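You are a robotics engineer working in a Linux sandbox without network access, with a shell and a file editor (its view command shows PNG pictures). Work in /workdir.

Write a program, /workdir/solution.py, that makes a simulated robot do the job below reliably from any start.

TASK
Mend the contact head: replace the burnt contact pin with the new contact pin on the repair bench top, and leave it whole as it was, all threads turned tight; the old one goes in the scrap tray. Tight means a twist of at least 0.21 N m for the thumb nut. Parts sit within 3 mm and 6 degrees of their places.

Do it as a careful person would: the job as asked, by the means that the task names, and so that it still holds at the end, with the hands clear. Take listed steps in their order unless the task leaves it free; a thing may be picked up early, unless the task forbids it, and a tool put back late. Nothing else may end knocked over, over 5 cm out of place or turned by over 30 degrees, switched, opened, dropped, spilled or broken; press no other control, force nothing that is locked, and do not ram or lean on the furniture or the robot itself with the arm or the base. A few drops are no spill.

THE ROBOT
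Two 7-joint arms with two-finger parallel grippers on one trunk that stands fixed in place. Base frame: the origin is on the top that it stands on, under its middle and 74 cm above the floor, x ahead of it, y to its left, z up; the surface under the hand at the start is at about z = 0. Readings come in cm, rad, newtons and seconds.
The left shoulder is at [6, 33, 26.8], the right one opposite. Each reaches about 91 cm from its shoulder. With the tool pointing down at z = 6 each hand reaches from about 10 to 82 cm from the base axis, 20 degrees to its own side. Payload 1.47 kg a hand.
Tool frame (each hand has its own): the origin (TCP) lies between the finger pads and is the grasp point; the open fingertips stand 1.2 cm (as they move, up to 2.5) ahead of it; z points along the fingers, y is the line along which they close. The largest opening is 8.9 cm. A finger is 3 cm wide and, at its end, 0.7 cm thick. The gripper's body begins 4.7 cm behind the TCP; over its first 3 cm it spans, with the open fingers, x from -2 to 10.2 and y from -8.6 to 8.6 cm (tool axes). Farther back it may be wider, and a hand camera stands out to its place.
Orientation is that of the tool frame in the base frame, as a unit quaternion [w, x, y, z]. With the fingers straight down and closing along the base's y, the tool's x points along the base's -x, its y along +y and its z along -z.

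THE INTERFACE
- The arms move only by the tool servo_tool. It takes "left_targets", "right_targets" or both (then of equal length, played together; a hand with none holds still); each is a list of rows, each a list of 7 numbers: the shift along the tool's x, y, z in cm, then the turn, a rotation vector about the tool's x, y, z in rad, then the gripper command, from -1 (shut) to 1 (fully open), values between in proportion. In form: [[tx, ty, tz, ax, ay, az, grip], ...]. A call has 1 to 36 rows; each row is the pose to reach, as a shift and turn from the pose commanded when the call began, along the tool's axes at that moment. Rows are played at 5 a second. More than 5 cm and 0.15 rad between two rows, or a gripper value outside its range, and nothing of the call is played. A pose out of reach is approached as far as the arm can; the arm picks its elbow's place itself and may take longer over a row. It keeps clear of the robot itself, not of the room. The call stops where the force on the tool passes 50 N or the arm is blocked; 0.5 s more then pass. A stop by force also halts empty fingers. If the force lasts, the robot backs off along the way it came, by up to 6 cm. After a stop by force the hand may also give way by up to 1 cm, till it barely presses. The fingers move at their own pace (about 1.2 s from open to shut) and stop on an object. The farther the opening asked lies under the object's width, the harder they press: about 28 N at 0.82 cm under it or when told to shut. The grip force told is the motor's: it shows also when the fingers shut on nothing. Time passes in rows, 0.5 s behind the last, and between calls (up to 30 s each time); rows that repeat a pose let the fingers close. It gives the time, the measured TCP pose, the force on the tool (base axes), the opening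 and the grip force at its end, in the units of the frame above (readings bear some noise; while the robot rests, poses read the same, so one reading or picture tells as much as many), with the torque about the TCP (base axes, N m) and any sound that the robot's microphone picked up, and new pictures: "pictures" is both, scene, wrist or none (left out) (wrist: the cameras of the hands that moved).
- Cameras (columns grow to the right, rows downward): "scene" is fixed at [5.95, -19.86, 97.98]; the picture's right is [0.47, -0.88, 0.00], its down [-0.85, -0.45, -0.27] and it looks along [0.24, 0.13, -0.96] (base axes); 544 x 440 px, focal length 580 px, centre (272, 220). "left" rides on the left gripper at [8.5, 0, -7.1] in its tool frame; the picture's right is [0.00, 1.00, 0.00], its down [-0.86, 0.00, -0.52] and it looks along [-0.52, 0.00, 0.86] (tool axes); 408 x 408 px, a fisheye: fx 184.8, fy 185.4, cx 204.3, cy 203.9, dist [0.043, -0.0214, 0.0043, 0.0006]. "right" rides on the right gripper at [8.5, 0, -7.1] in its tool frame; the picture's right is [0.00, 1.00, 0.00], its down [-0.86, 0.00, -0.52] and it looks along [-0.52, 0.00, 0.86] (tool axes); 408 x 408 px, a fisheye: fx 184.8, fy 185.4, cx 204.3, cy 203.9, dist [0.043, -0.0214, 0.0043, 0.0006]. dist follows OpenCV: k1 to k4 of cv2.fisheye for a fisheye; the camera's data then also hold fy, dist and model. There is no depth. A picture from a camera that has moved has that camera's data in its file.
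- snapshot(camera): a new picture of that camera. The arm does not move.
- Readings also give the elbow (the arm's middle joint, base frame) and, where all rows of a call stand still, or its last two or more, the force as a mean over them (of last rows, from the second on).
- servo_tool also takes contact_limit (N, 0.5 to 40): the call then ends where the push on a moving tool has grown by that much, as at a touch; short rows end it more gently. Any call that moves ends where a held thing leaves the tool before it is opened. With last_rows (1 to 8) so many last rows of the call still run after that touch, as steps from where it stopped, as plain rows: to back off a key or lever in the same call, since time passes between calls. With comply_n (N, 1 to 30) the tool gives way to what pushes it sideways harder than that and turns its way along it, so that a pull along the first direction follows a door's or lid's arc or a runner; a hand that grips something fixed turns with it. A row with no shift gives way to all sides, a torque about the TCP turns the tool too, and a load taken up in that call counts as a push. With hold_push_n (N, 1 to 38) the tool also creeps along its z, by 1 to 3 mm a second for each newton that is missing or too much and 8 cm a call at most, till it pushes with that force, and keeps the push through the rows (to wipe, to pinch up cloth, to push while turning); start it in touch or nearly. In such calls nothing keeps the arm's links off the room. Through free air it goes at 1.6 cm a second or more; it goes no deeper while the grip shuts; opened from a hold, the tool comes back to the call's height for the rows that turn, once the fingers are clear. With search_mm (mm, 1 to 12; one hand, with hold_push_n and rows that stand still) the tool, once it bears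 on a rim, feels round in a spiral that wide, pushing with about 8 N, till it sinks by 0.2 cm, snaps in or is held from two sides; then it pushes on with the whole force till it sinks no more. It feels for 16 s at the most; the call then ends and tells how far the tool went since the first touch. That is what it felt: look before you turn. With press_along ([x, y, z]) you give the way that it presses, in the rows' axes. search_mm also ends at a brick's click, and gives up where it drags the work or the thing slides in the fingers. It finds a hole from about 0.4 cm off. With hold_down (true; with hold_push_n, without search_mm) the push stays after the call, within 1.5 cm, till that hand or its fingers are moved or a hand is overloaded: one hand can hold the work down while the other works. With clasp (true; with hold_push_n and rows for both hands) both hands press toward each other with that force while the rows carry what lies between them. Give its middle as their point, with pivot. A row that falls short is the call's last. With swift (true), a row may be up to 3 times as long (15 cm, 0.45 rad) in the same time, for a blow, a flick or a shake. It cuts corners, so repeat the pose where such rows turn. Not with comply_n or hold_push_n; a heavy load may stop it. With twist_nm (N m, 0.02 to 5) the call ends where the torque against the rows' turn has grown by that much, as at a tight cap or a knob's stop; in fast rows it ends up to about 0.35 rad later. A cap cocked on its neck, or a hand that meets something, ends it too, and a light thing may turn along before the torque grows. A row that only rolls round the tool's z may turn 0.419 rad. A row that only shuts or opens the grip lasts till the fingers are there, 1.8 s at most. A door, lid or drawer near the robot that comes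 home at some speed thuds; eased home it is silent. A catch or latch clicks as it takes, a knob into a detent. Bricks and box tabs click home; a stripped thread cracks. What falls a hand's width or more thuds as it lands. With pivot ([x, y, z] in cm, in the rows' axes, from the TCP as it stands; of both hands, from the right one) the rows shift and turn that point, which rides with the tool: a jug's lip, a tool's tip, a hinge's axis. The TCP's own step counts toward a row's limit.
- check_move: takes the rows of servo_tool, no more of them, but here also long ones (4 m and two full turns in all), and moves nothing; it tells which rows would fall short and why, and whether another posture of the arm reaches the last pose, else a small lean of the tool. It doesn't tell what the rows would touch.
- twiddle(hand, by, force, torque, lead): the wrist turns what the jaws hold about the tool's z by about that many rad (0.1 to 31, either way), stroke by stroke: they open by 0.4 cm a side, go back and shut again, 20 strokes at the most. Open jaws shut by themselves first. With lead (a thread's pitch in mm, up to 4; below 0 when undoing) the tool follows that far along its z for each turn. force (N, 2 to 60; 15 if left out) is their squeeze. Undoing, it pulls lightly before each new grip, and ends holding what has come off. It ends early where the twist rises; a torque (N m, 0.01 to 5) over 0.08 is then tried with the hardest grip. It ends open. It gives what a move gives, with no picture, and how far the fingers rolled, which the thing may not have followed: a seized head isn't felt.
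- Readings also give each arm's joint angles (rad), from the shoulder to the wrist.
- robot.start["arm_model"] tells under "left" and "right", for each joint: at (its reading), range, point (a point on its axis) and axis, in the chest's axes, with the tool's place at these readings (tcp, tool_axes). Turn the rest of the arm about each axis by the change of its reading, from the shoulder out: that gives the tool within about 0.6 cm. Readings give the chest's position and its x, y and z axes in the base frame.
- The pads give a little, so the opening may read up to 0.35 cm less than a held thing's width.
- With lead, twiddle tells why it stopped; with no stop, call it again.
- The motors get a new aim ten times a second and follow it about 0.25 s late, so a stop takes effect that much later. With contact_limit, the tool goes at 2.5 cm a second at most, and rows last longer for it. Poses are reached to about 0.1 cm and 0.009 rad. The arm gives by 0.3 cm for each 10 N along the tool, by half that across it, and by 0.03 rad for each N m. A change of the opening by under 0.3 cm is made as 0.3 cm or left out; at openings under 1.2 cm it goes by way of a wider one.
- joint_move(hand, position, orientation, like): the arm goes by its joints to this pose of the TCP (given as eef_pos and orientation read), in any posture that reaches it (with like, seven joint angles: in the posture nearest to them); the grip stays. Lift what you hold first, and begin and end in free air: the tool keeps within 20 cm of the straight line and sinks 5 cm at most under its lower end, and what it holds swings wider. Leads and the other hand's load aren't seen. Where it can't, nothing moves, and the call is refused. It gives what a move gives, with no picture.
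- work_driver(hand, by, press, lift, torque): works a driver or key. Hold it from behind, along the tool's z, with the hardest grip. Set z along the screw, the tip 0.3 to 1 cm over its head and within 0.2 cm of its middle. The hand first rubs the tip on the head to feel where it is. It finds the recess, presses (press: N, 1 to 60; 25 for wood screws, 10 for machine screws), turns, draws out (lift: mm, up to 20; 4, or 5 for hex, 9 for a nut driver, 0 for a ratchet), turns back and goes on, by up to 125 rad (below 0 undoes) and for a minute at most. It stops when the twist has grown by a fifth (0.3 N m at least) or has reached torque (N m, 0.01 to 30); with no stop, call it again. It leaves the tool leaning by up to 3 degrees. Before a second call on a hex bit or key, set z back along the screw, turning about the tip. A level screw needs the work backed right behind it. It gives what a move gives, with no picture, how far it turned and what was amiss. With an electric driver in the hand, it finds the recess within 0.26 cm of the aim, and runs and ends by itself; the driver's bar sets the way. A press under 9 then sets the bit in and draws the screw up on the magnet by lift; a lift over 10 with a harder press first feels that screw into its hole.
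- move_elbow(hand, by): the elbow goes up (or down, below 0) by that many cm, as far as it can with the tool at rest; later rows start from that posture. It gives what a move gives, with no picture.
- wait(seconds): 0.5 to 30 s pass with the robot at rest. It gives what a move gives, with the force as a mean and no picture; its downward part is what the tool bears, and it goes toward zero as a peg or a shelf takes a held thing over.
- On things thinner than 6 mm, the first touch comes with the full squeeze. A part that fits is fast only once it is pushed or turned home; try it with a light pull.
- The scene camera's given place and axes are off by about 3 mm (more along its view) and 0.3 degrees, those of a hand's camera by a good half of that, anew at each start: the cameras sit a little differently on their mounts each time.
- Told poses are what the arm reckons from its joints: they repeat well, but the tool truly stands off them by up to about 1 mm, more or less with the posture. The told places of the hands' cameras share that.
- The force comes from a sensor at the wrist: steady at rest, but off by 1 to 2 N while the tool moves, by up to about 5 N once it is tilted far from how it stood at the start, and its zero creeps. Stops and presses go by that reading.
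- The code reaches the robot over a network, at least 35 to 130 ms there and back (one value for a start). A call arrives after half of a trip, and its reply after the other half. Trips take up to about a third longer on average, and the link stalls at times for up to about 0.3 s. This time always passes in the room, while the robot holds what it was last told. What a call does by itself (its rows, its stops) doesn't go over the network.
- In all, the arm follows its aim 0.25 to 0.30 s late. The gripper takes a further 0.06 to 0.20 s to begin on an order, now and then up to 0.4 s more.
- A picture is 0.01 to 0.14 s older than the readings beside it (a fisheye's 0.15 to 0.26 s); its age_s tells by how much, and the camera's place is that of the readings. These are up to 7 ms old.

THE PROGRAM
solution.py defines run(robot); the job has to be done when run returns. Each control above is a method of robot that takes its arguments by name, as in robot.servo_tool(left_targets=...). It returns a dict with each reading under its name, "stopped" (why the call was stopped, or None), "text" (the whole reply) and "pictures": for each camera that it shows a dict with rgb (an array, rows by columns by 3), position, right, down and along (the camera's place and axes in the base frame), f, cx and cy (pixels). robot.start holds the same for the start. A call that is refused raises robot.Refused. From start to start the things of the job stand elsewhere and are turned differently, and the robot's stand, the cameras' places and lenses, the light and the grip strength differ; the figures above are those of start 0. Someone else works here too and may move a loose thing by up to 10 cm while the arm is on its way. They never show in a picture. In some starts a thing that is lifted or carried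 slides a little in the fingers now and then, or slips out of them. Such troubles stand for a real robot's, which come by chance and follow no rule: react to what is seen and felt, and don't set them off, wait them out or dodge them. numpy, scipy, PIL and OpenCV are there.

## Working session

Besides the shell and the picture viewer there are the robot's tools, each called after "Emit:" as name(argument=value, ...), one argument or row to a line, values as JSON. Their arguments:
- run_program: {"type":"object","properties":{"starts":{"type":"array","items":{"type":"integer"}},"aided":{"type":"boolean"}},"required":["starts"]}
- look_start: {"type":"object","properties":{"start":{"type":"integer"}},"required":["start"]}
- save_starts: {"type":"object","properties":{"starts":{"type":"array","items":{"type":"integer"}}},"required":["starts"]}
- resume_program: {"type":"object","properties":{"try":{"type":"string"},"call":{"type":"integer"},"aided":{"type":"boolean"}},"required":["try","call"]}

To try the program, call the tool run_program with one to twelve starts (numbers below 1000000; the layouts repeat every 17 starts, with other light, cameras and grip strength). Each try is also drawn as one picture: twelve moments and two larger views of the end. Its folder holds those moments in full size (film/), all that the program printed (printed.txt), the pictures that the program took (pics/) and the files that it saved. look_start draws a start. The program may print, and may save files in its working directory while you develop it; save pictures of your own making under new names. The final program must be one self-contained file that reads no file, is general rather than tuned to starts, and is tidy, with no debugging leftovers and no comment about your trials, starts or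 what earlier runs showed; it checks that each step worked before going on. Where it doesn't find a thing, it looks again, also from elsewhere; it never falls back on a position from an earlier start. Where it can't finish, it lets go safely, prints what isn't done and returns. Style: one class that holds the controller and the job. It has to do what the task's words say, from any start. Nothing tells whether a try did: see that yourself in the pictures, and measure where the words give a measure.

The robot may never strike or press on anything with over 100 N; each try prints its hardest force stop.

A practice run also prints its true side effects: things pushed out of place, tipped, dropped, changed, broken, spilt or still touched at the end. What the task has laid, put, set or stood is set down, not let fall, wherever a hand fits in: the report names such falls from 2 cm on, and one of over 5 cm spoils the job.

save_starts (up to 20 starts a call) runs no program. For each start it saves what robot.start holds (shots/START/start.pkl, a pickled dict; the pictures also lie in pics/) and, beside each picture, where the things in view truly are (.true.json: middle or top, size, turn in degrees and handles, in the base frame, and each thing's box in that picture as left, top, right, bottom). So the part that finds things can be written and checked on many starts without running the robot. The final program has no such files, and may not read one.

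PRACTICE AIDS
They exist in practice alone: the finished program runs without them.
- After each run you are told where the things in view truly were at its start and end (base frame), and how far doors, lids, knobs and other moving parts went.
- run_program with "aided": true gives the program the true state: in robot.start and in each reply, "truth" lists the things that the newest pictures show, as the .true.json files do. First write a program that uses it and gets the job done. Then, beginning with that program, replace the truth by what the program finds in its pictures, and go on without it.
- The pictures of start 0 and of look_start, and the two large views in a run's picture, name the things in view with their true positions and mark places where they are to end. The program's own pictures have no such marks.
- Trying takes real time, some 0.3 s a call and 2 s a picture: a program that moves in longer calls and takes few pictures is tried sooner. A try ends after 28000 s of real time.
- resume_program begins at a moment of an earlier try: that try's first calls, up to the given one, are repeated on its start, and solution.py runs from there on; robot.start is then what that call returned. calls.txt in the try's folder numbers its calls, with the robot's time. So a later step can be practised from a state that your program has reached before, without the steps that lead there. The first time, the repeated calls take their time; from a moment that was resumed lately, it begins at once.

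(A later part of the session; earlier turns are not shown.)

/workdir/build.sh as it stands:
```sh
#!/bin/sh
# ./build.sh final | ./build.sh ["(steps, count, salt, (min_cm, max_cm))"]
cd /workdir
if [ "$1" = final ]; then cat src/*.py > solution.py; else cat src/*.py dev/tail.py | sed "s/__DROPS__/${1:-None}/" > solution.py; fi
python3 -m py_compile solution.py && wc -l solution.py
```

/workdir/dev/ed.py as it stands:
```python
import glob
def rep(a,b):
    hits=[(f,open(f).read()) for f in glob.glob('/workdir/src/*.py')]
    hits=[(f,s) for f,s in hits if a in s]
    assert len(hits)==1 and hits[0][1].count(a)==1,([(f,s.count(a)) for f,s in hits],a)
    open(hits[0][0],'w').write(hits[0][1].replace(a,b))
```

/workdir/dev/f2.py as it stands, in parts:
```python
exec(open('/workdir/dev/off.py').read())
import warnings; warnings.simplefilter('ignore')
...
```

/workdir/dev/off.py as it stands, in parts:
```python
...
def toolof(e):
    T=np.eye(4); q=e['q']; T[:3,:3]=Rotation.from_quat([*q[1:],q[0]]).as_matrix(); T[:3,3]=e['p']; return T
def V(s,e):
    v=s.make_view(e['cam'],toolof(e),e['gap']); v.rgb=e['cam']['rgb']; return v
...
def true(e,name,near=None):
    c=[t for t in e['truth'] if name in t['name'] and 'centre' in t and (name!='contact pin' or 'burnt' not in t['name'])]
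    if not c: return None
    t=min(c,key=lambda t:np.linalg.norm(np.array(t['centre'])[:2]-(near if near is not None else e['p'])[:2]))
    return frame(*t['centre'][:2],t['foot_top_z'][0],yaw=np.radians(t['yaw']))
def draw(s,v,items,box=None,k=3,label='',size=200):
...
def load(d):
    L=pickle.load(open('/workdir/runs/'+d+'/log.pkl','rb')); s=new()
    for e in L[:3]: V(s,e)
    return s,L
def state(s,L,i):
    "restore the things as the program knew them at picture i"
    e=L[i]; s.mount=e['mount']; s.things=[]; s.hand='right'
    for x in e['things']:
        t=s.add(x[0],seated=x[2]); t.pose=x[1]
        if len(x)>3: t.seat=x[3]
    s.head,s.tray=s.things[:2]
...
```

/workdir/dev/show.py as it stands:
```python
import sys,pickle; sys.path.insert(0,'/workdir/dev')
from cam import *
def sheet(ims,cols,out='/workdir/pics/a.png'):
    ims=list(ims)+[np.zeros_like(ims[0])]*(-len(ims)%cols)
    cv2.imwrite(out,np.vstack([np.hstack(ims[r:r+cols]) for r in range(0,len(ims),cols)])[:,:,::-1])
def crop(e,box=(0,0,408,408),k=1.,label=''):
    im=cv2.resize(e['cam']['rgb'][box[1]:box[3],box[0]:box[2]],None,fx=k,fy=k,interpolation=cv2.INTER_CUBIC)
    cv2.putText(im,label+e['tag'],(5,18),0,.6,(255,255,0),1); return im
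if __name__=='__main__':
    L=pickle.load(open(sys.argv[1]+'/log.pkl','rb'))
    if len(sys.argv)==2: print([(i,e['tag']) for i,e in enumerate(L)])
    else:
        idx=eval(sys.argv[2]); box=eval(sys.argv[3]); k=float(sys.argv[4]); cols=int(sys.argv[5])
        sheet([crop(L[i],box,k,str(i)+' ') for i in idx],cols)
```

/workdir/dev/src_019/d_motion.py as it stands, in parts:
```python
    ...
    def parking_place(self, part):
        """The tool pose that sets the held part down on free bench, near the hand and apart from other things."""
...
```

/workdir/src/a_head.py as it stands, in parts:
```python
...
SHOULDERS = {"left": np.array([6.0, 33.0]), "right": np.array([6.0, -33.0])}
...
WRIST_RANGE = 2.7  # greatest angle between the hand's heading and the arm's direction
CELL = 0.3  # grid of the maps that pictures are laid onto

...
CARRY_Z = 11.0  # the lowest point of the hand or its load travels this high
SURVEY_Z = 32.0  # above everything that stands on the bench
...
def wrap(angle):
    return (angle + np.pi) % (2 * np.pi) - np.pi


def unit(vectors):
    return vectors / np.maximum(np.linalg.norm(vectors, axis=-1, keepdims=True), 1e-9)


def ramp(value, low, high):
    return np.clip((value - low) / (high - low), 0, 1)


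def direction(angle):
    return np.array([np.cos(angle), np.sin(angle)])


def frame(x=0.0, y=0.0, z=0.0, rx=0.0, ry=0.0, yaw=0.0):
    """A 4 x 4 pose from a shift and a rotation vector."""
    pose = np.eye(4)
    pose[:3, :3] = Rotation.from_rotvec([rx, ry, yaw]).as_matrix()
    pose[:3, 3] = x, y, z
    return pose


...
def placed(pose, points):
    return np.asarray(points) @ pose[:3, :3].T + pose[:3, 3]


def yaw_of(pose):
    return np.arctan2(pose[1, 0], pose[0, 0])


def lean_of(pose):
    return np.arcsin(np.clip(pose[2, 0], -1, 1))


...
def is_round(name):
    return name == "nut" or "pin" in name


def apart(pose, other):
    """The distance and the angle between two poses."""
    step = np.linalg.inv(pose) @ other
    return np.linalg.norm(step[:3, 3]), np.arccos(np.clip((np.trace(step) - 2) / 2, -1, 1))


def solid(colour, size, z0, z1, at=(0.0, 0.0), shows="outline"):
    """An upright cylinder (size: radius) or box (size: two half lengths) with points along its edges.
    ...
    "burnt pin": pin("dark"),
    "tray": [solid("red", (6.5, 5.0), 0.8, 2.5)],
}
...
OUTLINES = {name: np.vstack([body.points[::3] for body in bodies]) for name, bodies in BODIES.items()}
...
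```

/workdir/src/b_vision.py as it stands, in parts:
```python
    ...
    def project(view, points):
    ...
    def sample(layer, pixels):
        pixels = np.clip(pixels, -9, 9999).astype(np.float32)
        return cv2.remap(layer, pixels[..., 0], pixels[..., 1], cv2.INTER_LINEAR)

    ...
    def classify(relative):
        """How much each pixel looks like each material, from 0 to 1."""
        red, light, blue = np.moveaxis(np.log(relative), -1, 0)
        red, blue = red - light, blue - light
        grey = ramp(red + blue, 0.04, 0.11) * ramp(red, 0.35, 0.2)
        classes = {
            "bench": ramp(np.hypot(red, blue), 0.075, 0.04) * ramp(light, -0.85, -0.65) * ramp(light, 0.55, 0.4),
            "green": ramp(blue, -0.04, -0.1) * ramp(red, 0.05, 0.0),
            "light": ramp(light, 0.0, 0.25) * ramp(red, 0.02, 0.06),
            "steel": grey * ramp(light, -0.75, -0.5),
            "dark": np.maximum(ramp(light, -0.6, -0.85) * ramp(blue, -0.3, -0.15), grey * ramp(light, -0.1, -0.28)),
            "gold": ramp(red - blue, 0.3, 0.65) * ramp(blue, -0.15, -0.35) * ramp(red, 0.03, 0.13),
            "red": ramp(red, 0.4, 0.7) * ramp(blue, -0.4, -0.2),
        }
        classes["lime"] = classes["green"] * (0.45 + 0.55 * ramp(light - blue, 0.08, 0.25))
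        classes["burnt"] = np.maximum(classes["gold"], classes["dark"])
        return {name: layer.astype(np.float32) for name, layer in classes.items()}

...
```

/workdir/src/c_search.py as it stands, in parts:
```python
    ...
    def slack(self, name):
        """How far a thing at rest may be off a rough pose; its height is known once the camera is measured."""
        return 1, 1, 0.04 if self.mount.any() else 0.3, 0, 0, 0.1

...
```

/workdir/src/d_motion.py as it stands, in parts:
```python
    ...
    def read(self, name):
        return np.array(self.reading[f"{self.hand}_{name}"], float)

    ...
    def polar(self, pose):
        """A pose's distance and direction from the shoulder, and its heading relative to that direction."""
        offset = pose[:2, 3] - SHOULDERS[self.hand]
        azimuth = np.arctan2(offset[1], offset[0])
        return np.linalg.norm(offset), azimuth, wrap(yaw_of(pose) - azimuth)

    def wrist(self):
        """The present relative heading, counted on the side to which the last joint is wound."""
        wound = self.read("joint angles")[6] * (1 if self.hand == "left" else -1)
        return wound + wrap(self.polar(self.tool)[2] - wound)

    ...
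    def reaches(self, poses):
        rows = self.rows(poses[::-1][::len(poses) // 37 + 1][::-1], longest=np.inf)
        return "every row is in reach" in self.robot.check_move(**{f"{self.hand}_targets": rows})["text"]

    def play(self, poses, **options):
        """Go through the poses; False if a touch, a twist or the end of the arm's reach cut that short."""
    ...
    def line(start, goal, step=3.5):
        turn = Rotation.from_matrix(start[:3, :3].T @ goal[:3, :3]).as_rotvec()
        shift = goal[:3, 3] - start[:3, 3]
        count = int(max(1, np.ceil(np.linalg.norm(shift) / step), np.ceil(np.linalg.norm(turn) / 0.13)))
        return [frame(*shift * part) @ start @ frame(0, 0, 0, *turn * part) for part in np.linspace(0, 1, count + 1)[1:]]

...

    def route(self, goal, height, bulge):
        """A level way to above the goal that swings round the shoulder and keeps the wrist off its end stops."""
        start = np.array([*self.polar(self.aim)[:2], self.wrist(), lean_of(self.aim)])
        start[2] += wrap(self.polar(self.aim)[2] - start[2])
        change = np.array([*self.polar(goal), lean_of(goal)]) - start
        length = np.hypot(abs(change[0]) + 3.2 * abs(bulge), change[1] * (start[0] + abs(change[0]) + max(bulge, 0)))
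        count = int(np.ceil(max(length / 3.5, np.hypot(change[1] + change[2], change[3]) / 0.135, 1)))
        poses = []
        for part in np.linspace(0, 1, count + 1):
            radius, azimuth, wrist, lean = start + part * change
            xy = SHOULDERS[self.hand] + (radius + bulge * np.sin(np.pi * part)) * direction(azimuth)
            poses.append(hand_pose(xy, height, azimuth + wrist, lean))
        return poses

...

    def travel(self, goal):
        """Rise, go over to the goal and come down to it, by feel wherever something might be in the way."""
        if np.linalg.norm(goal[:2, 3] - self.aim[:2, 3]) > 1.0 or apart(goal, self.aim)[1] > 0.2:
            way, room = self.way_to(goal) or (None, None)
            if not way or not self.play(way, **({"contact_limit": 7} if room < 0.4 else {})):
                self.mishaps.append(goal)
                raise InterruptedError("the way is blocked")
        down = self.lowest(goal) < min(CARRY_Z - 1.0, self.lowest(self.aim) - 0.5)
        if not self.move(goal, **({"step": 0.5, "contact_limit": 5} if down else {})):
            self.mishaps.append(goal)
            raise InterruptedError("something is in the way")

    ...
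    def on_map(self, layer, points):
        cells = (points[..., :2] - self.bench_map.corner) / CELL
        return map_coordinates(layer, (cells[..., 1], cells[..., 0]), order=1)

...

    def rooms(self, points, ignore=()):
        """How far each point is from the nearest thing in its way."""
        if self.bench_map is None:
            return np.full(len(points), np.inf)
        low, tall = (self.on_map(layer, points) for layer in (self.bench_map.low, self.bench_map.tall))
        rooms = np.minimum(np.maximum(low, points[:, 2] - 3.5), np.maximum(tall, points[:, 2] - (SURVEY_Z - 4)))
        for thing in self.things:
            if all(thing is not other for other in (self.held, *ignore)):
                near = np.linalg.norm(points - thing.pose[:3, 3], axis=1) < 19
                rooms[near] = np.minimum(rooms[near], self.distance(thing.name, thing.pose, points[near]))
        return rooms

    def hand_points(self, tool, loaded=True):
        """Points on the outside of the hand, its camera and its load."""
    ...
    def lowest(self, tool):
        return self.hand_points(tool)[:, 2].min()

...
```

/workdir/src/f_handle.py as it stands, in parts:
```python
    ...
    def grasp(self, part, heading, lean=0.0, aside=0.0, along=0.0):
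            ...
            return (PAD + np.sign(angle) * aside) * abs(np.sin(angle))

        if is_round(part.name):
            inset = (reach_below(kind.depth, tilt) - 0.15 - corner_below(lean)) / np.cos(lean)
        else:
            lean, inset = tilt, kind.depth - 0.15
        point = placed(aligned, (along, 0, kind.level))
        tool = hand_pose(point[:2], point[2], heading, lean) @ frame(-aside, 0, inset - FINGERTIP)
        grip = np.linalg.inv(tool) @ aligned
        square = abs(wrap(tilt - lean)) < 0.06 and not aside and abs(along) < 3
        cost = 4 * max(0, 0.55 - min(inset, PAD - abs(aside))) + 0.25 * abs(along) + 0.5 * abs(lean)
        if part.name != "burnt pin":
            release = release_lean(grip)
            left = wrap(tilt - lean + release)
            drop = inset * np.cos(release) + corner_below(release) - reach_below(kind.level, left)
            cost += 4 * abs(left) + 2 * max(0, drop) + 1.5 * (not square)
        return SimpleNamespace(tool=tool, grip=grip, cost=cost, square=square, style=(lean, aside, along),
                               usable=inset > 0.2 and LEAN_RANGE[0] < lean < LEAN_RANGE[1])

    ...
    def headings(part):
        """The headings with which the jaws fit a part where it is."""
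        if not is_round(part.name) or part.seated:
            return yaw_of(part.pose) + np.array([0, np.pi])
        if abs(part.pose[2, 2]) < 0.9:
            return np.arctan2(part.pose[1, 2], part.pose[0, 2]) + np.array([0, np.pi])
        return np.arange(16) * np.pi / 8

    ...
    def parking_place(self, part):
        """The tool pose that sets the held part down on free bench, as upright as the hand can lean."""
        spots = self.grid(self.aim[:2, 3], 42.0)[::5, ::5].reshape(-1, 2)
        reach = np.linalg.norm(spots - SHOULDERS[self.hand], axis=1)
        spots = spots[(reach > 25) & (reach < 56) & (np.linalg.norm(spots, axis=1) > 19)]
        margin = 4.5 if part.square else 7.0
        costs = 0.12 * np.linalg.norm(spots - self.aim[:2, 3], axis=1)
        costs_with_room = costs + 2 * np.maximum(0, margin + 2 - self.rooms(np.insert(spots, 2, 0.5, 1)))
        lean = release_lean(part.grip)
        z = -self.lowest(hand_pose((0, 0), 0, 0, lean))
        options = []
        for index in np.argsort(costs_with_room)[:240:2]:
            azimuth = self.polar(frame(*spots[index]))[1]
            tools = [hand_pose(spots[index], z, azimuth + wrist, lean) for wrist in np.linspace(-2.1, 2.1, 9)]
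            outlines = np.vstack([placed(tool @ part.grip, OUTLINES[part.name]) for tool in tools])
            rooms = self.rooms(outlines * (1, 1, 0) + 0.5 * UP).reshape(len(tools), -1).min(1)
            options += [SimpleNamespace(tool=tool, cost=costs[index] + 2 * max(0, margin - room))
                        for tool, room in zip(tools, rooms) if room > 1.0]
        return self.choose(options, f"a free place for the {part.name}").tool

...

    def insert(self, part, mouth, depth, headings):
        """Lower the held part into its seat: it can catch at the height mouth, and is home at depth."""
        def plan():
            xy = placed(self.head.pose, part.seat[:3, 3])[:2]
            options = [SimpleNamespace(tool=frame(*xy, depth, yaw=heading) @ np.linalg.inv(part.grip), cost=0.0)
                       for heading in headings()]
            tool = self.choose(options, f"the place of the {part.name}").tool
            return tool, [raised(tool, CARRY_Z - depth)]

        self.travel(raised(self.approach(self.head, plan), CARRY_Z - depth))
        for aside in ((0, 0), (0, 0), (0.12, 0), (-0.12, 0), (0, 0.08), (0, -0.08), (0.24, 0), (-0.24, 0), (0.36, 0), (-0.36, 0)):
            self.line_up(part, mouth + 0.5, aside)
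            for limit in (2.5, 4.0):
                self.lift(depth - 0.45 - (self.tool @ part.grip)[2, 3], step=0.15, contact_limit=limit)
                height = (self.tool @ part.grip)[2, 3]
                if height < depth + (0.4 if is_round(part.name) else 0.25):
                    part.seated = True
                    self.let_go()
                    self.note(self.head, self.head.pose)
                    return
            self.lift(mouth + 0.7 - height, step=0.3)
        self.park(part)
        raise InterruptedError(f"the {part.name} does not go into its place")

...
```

```bash
cd /workdir && cat > dev/maps.py <<'E'
exec(open('/workdir/dev/off.py').read())
def mapim(d,i=None,k=2.2,ways=()):
    s,L=load(d); s.bench_map=SimpleNamespace(**pickle.load(open('/workdir/runs/'+d+'/map.pkl','rb'))); m=s.bench_map
    if i is None: i=[j for j,e in enumerate(L) if 'park' in e['tag']][-1]
    state(s,L,i)
    im=np.full((*m.low.shape,3),200,np.uint8); im[m.low<=0]=(150,110,110); im[m.tall<=0]=(70,70,70)
    im=cv2.resize(im,None,fx=k,fy=k,interpolation=cv2.INTER_NEAREST)
    px=lambda p:(((np.array(p)[...,:2]-m.corner)/CELL+.5)*k).round().astype(np.int32)
    for t in s.things: cv2.polylines(im,[cv2.convexHull(px(placed(t.pose,OUTLINES[t.name])))],True,(0,0,255),1)
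    for x in L[1]['truth']+L[0]['truth']:
        if x['name']=='leaflet':
            c=placed(frame(*x['centre'][:2],yaw=np.radians(x['yaw'])),[(a*x['size'][0]/2,b*x['size'][1]/2,0) for a,b in((1,1),(1,-1),(-1,-1),(-1,1))]); cv2.polylines(im,[px(c)],True,(255,0,0),1)
    for p in ((0,0),(6,33),(6,-33)): cv2.circle(im,tuple(px(p)),4,(0,160,0),-1)
    for w in ways: cv2.polylines(im,[px(w)],False,(255,255,0),1)
    a=px((-15,-55)); b=px((70,50)); im=im[a[1]:b[1],a[0]:b[0]][::-1].copy(); cv2.putText(im,d,(5,18),0,.6,(255,255,0),1); return im
if __name__=='__main__': sheet([mapim(d) for d in sys.argv[1:]],min(3,len(sys.argv)-1))
E
python3 dev/maps.py 021_start28 021_start21; cp pics/a.png pics/b.png; python3 dev/show.py runs/021_start28 "[0,1,2,66,67,18]" "(0,0,408,408)" 1.1 3; python3 - <<'E'
exec(open('/workdir/dev/off.py').read())
s,L=load('021_start28'); print([x for x in L[1]['truth'] if x['name']=='leaflet'])
E
```

```text
[{'name': 'leaflet', 'centre': [43.6, 0.0, 13.3], 'size': [42.0, 19.3, 26.5], 'yaw': -31.0, 'tilt': 0, 'foot_top_z': [0.0, 26.5]}]
```

View /workdir/pics/b.png

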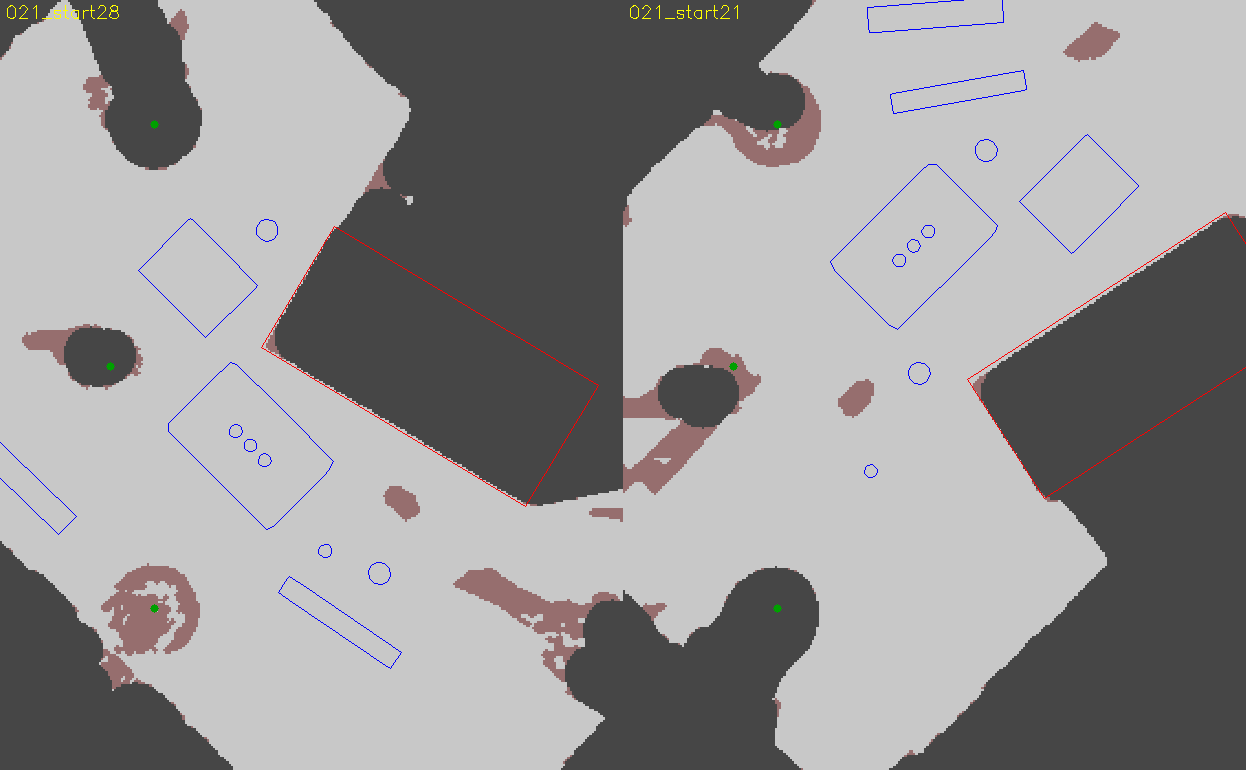

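View /workdir/pics/a.png

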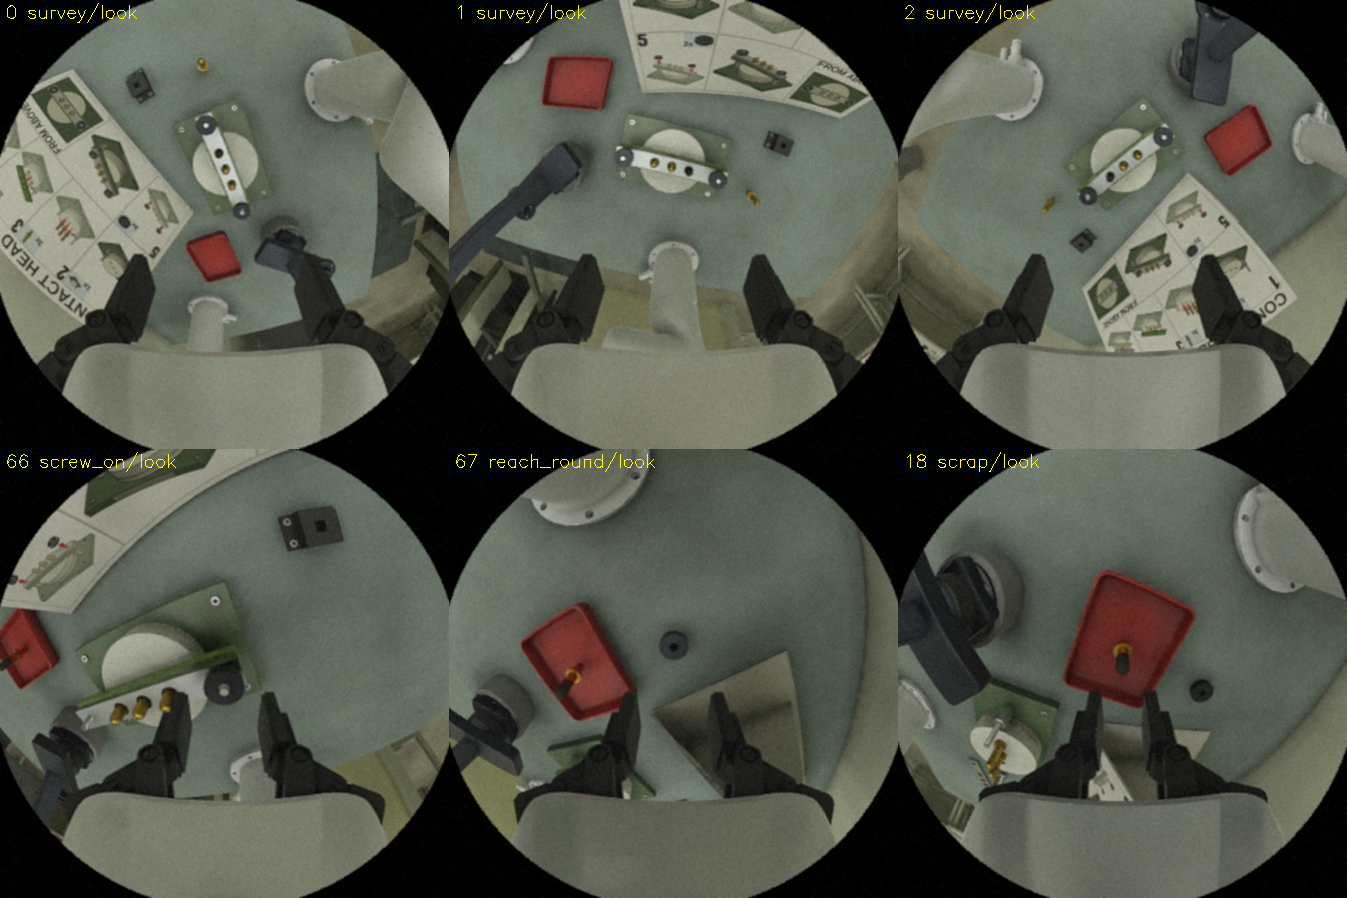

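```bash
cd /workdir && cat > dev/f3.py <<'E'
exec(open('/workdir/dev/off.py').read())
ims=[]
for d in ('021_start28','021_start21','019_start1','019_start3','019_start7','019_start9','019_start10','019_start6','019_start8'):
    s,L=load(d); ii=[i for i,e in enumerate(L) if 'scrap' in e['tag']]; i=ii[-1]; e=L[i]; state(s,L,i); v=V(s,e)
    t=[x for x in e['truth'] if 'tray' in x['name'] and 'centre' in x][0]; T=frame(*t['centre'][:2],0,yaw=np.radians(t['yaw']))
    def col(P):
        px=s.project(v,np.array(P,float))[None]; c=np.log(s.sample(cv2.GaussianBlur(v.image,(0,0),1),px)[0][s.sample(v.mask,px)[0]>0]); c=np.c_[c[:,0]-c[:,1],c[:,1],c[:,2]-c[:,1]]; return np.percentile(c,[10,90],axis=0).round(2).T.tolist()
    H=true(L[4],'body'); a=col(placed(T,[(x,y,.4) for x in(-5,-4,4,5) for y in(-3,-2,2,3)]))
    v0=v; v=V(s,L[4]); P=[t for t in L[4]['truth'] if t['name']=='contact pin' and t['centre'][2]>5]
    b=col([np.r_[p['centre'][:2],z] for p in P for z in np.arange(7.8,9.2,.2)])
    print(d[-7:],t['size'],'tray',a,'gold',b)
    if len(ims)<2: ims.append(draw(s,v0,[('tray',T)],k=2.6,size=260))
sheet(ims,2)
E
python3 dev/f3.py
```

```text
start28 [13.0, 10.0, 2.5] tray [[0.76, 0.91], [-0.87, -0.73], [-0.01, 0.03]] gold [[0.25, 0.34], [-0.59, 0.09], [-0.95, -0.73]]
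start21 [13.0, 10.0, 2.5] tray [[0.66, 0.87], [-0.88, -0.55], [-0.02, 0.03]] gold [[0.26, 0.27], [-0.6, -0.12], [-0.98, -0.85]]
_start1 [13.0, 10.0, 2.5] tray [[0.79, 1.0], [-1.1, -0.7], [-0.05, 0.0]] gold [[0.28, 0.31], [-0.57, -0.18], [-0.93, -0.79]]
_start3 [13.0, 10.0, 2.5] tray [[0.73, 0.88], [-1.08, -0.72], [-0.33, 0.01]] gold [[0.27, 0.3], [-0.63, 0.03], [-1.01, -0.79]]
_start7 [13.0, 10.0, 2.5] tray [[0.72, 0.94], [-1.27, -0.59], [-0.3, 0.01]] gold [[0.25, 0.29], [-0.64, 0.01], [-0.93, -0.77]]
_start9 [13.0, 10.0, 2.5] tray [[0.74, 0.96], [-0.94, -0.73], [-0.05, 0.02]] gold [[0.25, 0.31], [-0.42, 0.11], [-0.94, -0.76]]
start10 [13.0, 10.0, 2.5] tray [[0.76, 0.89], [-0.83, -0.71], [-0.02, 0.01]] gold [[0.27, 0.31], [-0.6, -0.17], [-0.91, -0.81]]
_start6 [13.0, 10.0, 2.5] tray [[0.8, 0.98], [-0.99, -0.77], [-0.03, 0.01]] gold [[0.24, 0.29], [-0.68, 0.03], [-1.0, -0.76]]
_start8 [13.0, 10.0, 2.5] tray [[0.81, 0.89], [-1.01, -0.83], [-0.02, 0.01]] gold [[0.27, 0.29], [-0.44, -0.15], [-0.97, -0.86]]
```

View /workdir/pics/a.png

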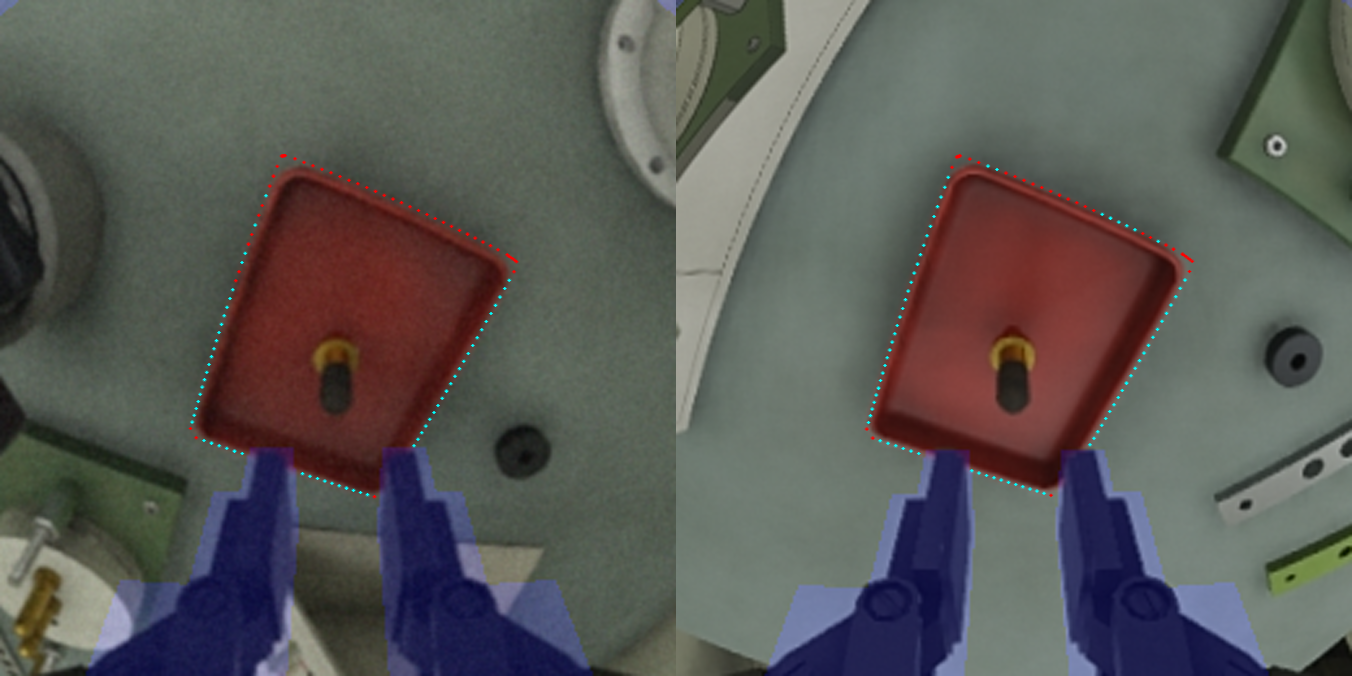

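```bash
cd /workdir && python3 - <<'E'
exec(open('/workdir/dev/ed.py').read())
rep('''"dark": np.maximum(ramp(light, -0.6, -0.85) * ramp(blue, -0.3, -0.15), grey * ramp(light, -0.1, -0.28)),''',
'''"dark": np.maximum(ramp(light, -0.6, -0.85) * ramp(blue, -0.3, -0.15) * ramp(red, 0.5, 0.3),
                               grey * ramp(light, -0.1, -0.28)),''')
rep('''"gold": ramp(red - blue, 0.3, 0.65) * ramp(blue, -0.15, -0.35) * ramp(red, 0.03, 0.13),''',
'''"gold": ramp(red - blue, 0.3, 0.65) * ramp(blue, -0.15, -0.35) * ramp(red, 0.03, 0.13) * ramp(red, 0.75, 0.55),''')
rep('''solid("red", (6.5, 5.0), 0.8, 2.5)''','''solid("red", (6.4, 4.9), 1.2, 2.5)''')
rep('''        return 1, 1, 0.04 if self.mount.any() else 0.3, 0, 0, 0.1''','''        return 1, 1, 0 if name == "tray" else 0.04 if self.mount.any() else 0.3, 0, 0, 0.1''')
s=open('src/d_motion.py').read()
a=s.index('    def route(self'); b=s.index('    def travel(self')
s=s[:a]+'''    def route(self, goal, height, detour, parts):
        """The poses at the parts (0 to 1) of a level way to above the goal.

        It swings round the shoulder and keeps the wrist off its end stops. The detour is a shift and a turn
        of the wrist on the way, and how early they are greatest.
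        """
        shift, turn, early = detour
        start, end = (np.array([*self.polar(pose), lean_of(pose)]) for pose in (self.aim, goal))
        start[2] = self.wrist() + wrap(start[2] - self.wrist())
        radius, azimuth, wrist, lean = (start + np.outer(parts, end - start)).T
        bump = np.sin(np.pi * (parts + early * parts * (1 - parts)))
        x, y = radius * direction(azimuth) + np.outer(shift, bump)
        limit = max(WRIST_RANGE, abs(start[2]), abs(end[2]))
        angles = np.c_[np.arctan2(y, x) + np.clip(wrist + turn * bump, -limit, limit), -lean, np.full(len(parts), np.pi)]
        poses = np.tile(frame(*SHOULDERS[self.hand], height), (len(parts), 1, 1))
        poses[:, :3, :3] = Rotation.from_euler("ZYX", angles).as_matrix()
        poses[:, :2, 3] += np.c_[x, y]
        return poses

    def way_to(self, goal):
        """The poses of the roomiest way to above the goal from which the arm can come down to it, or None."""
        below = max(pose[2, 3] - self.lowest(pose) for pose in (self.aim, goal))
        height = max(CARRY_Z + below, goal[2, 3], 0 if self.bench_map else min(self.aim[2, 3], SURVEY_Z))
        hand, parts = self.hand_points(np.eye(4)), np.linspace(0, 1, 25)

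        def badness(detour):
            poses = self.route(goal, height, detour, parts)
            rooms = self.map_rooms(hand @ poses[:, :3, :3].transpose(0, 2, 1) + poses[:, None, :3, 3]).min(1)
            for centre, least in (((0, 0), POLE_ROOM), (SHOULDERS[self.hand], SHOULDER_ROOM)):
                rooms = np.minimum(rooms, 2.0 + np.linalg.norm(poses[:, :2, 3] - centre, axis=1) - least)
            return np.sum(np.maximum(2.0 - rooms, 0) ** 2) + 0.05 * np.linalg.norm(detour[0]) + 0.2 * abs(detour[1])

        def way(detour):
            poses = self.route(goal, height, detour, parts)
            efforts = [max(np.divide(apart(*pair), (3.5, 0.13))) + 1e-6 for pair in zip(poses, poses[1:])]
            steps = np.linspace(0, sum(efforts), int(sum(efforts)) + 2)
            poses = list(self.route(goal, height, detour, np.interp(steps, np.cumsum([0] + efforts), parts)))
            poses = self.line(self.aim, poses[0]) + poses[1:]
            return poses if self.reaches(poses + self.line(poses[-1], goal)) else None

        direct = ((0, 0), 0, 0)
        poses = way(direct) if badness(direct) < 0.3 else None
        if poses is None:
            shifts = [(0, 0)] + [size * direction(angle) for size in (4, 8, 14) for angle in np.arange(8) * np.pi / 4]
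            detours = sorted(product(shifts, (0, -1.2, 1.2), (0, -0.8, 0.8)), key=badness)
            poses = next(filter(None, map(way, detours[:3] + detours[3:40:8])), None)
        return poses

'''+s[b:]
open('src/d_motion.py','w').write(s)
rep('''            way, room = self.way_to(goal) or (None, None)
            if not way or not self.play(way, **({"contact_limit": 7} if room < 0.4 else {})):
''','''            way = self.way_to(goal)
            tight = way and self.rooms(np.vstack([self.hand_points(pose) for pose in way[-len(way) // 2:]])).min() < 0
            if not way or not self.play(way, **({"contact_limit": 7} if tight else {})):
''')
rep('''    def rooms(self, points, ignore=()):
        """How far each point is from the nearest thing in its way."""
        if self.bench_map is None:
            return np.full(len(points), np.inf)
        low, tall = (self.on_map(layer, points) for layer in (self.bench_map.low, self.bench_map.tall))
        rooms = np.minimum(np.maximum(low, points[:, 2] - 3.5), np.maximum(tall, points[:, 2] - (SURVEY_Z - 4)))
''','''    def map_rooms(self, points):
        """How far each point is from what the bench map shows."""
        if self.bench_map is None:
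            return np.full(points.shape[:-1], np.inf)
        low, tall = (self.on_map(layer, points) for layer in (self.bench_map.low, self.bench_map.tall))
        return np.minimum(np.maximum(low, points[..., 2] - 3.5), np.maximum(tall, points[..., 2] - (SURVEY_Z - 4)))

    def rooms(self, points, ignore=()):
        """How far each point is from the nearest thing in its way."""
        rooms = self.map_rooms(points)
''')
rep('''CELL = 0.3 ''','''POLE_ROOM, SHOULDER_ROOM = 15.0, 19.0  # how near the hand can come to the robot's pole and to its own shoulder
CELL = 0.3 ''')
rep('''        spots = spots[(reach > 25) & (reach < 56) & (np.linalg.norm(spots, axis=1) > 19)]
        margin = 4.5 if part.square else 7.0
        costs = 0.12 * np.linalg.norm(spots - self.aim[:2, 3], axis=1)
''','''        spots = spots[(reach > SHOULDER_ROOM + 4) & (reach < 56) & (np.linalg.norm(spots, axis=1) > POLE_ROOM + 4)]
        margin = 4.5 if part.square else 7.0
        narrows = np.maximum(0, 12 - self.on_map(self.bench_map.tall, np.linspace(self.aim[:2, 3], spots, 12))).mean(0)
        costs = (0.12 + 0.05 * narrows) * np.linalg.norm(spots - self.aim[:2, 3], axis=1)
''')
# keep the sense of the bars
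rep('''        grip = np.linalg.inv(tool) @ aligned
''','''        reversed_bar = not is_round(part.name) and np.cos(heading - yaw_of(part.pose)) < 0
        grip = np.linalg.inv(tool) @ aligned @ frame(yaw=np.pi * reversed_bar)
''')
rep('''        if part.name != "burnt pin":
            release''','''        if not is_round(part.name) and part.grip is not None:
            cost += 3 * (grip[0, 0] * part.grip[0, 0] < 0)
        if part.name != "burnt pin":
            release''')
rep('''            options = [SimpleNamespace(tool=frame(*xy, depth, yaw=heading) @ np.linalg.inv(part.grip), cost=0.0)
                       for heading in headings()]
''','''            options = [SimpleNamespace(tool=frame(*xy, depth, yaw=yaw) @ np.linalg.inv(part.grip),
                                       cost=0 if is_round(part.name) else 5 * index) for index, yaw in enumerate(turns())]
''')
rep('''    def insert(self, part, mouth, depth, headings):
        """Lower the held part into its seat: it can catch at the height mouth, and is home at depth."""''','''    def insert(self, part, mouth, depth, turns):
        """Lower the held part, in one of the turns(), into its seat: it can catch at the height mouth and is home at depth."""''')
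rep('''            tight = way and self.rooms(np.vstack([self.hand_points(pose) for pose in way[-len(way) // 2:]])).min() < 0
''','''            tight = way and min(self.map_rooms(self.hand_points(pose)).min() for pose in way) < 0
''')
E
cat > dev/f4.py <<'E'
exec(open('/workdir/dev/maps.py').read().replace("__main__","x"))
d='021_start28'; s,L=load(d); s.bench_map=SimpleNamespace(**pickle.load(open('/workdir/runs/'+d+'/map.pkl','rb'))); state(s,L,66); s.gap=4.3
s.reaches=lambda p:True; W=[]
for a,b in ((66,67),(67,66),(14,16),(18,27)):
    s.aim=toolof(L[a]); s.wrist=lambda:s.polar(s.aim)[2]; t=time.time(); w=s.way_to(toolof(L[b])); print(time.time()-t,len(w),[round(s.map_rooms(s.hand_points(p)).min(),1) for p in w]); W.append([p[:2,3] for p in w])
state(s,L,8); s.held=part=s.things[5]; print(part.name); part.grip=L[12]['grip'] if L[12]['grip'] is not None else frame(z=2.6,rx=np.pi); part.grip=frame(z=2.6,rx=np.pi); part.square=True; s.aim=toolof(L[7]); t=time.time(); print(P6(s.parking_place(part)),time.time()-t)
sheet([mapim(d,ways=W)],1)
E
python3 dev/f4.py
```

```text
0.2527039051055908 16 [np.float64(4.5), np.float64(3.6), np.float64(2.9), np.float64(2.4), np.float64(2.1), np.float64(1.5), np.float64(1.1), np.float64(3.0), np.float64(2.9), np.float64(1.9), np.float64(1.6), np.float64(1.4), np.float64(1.9), np.float64(2.0), np.float64(2.1), np.float64(2.3)]
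0.2514979839324951 16 [np.float64(2.3), np.float64(2.1), np.float64(2.0), np.float64(1.9), np.float64(1.4), np.float64(1.6), np.float64(1.9), np.float64(2.9), np.float64(3.0), np.float64(1.1), np.float64(1.5), np.float64(2.1), np.float64(2.4), np.float64(2.9), np.float64(3.6), np.float64(4.5)]
0.20607352256774902 19 [np.float64(1.1), np.float64(1.1), np.float64(1.1), np.float64(3.9), np.float64(4.6), np.float64(4.2), np.float64(5.2), np.float64(6.6), np.float64(7.3), np.float64(7.0), np.float64(7.0), np.float64(6.4), np.float64(5.0), np.float64(2.5), np.float64(1.2), np.float64(1.3), np.float64(1.8), np.float64(3.0), np.float64(5.3)]
0.21741271018981934 10 [np.float64(5.1), np.float64(5.1), np.float64(5.8), np.float64(4.8), np.float64(4.1), np.float64(4.0), np.float64(3.9), np.float64(3.5), np.float64(2.7), np.float64(2.0)]
nut
[ 36.46  -26.65    2.6   180.      0.    -48.385] 0.46675777435302734
```

View /workdir/pics/a.png

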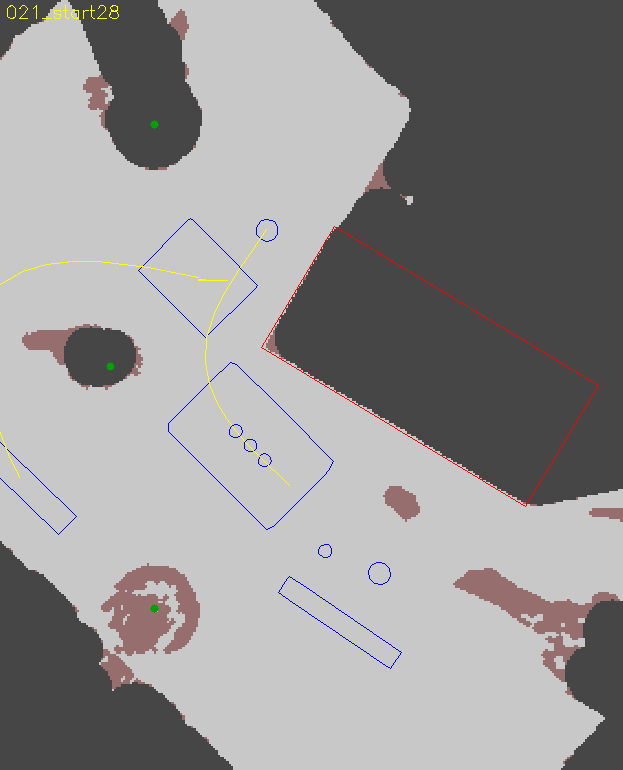

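```bash
cd /workdir && python3 - <<'E'
exec(open('/workdir/dev/ed.py').read())
rep('''            for centre, least in (((0, 0), POLE_ROOM), (SHOULDERS[self.hand], SHOULDER_ROOM)):
                rooms = np.minimum(rooms, 2.0 + np.linalg.norm(poses[:, :2, 3] - centre, axis=1) - least)
''','''            rooms = np.minimum(rooms, 2.0 + self.spare_reach(poses[:, :2, 3]))
''')
rep('''POLE_ROOM, SHOULDER_ROOM = 15.0, 19.0  # how near the hand can come to the robot's pole and to its own shoulder
''','')
rep('''    def wrist(self):''','''    def spare_reach(self, spots):
        """How far spots are within what the arm serves: off its shoulder, off the robot's pole and not behind that."""
        shoulder = SHOULDERS[self.hand]
        radius = np.linalg.norm(spots - shoulder, axis=1)
        behind_pole = np.outer(np.minimum(spots @ unit(shoulder), 0), unit(shoulder))
        return np.min([radius - 19, 64 - radius, np.linalg.norm(spots - behind_pole, axis=1) - 14], 0)

    def wrist(self):''')
rep('''        reach = np.linalg.norm(spots - SHOULDERS[self.hand], axis=1)
        spots = spots[(reach > SHOULDER_ROOM + 4) & (reach < 56) & (np.linalg.norm(spots, axis=1) > POLE_ROOM + 4)]
''','''        spots = spots[self.spare_reach(spots) > 4]
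''')
rep('''        costs_with_room =''','''        costs += 0.25 * np.maximum(0, 10 - self.spare_reach(spots))
        costs_with_room =''')
E
python3 dev/f4.py | grep -v float; ./build.sh
```

```text
nut
[ 36.46  -26.65    2.6   180.      0.    -48.385] 0.3288133144378662
1493 solution.py
```

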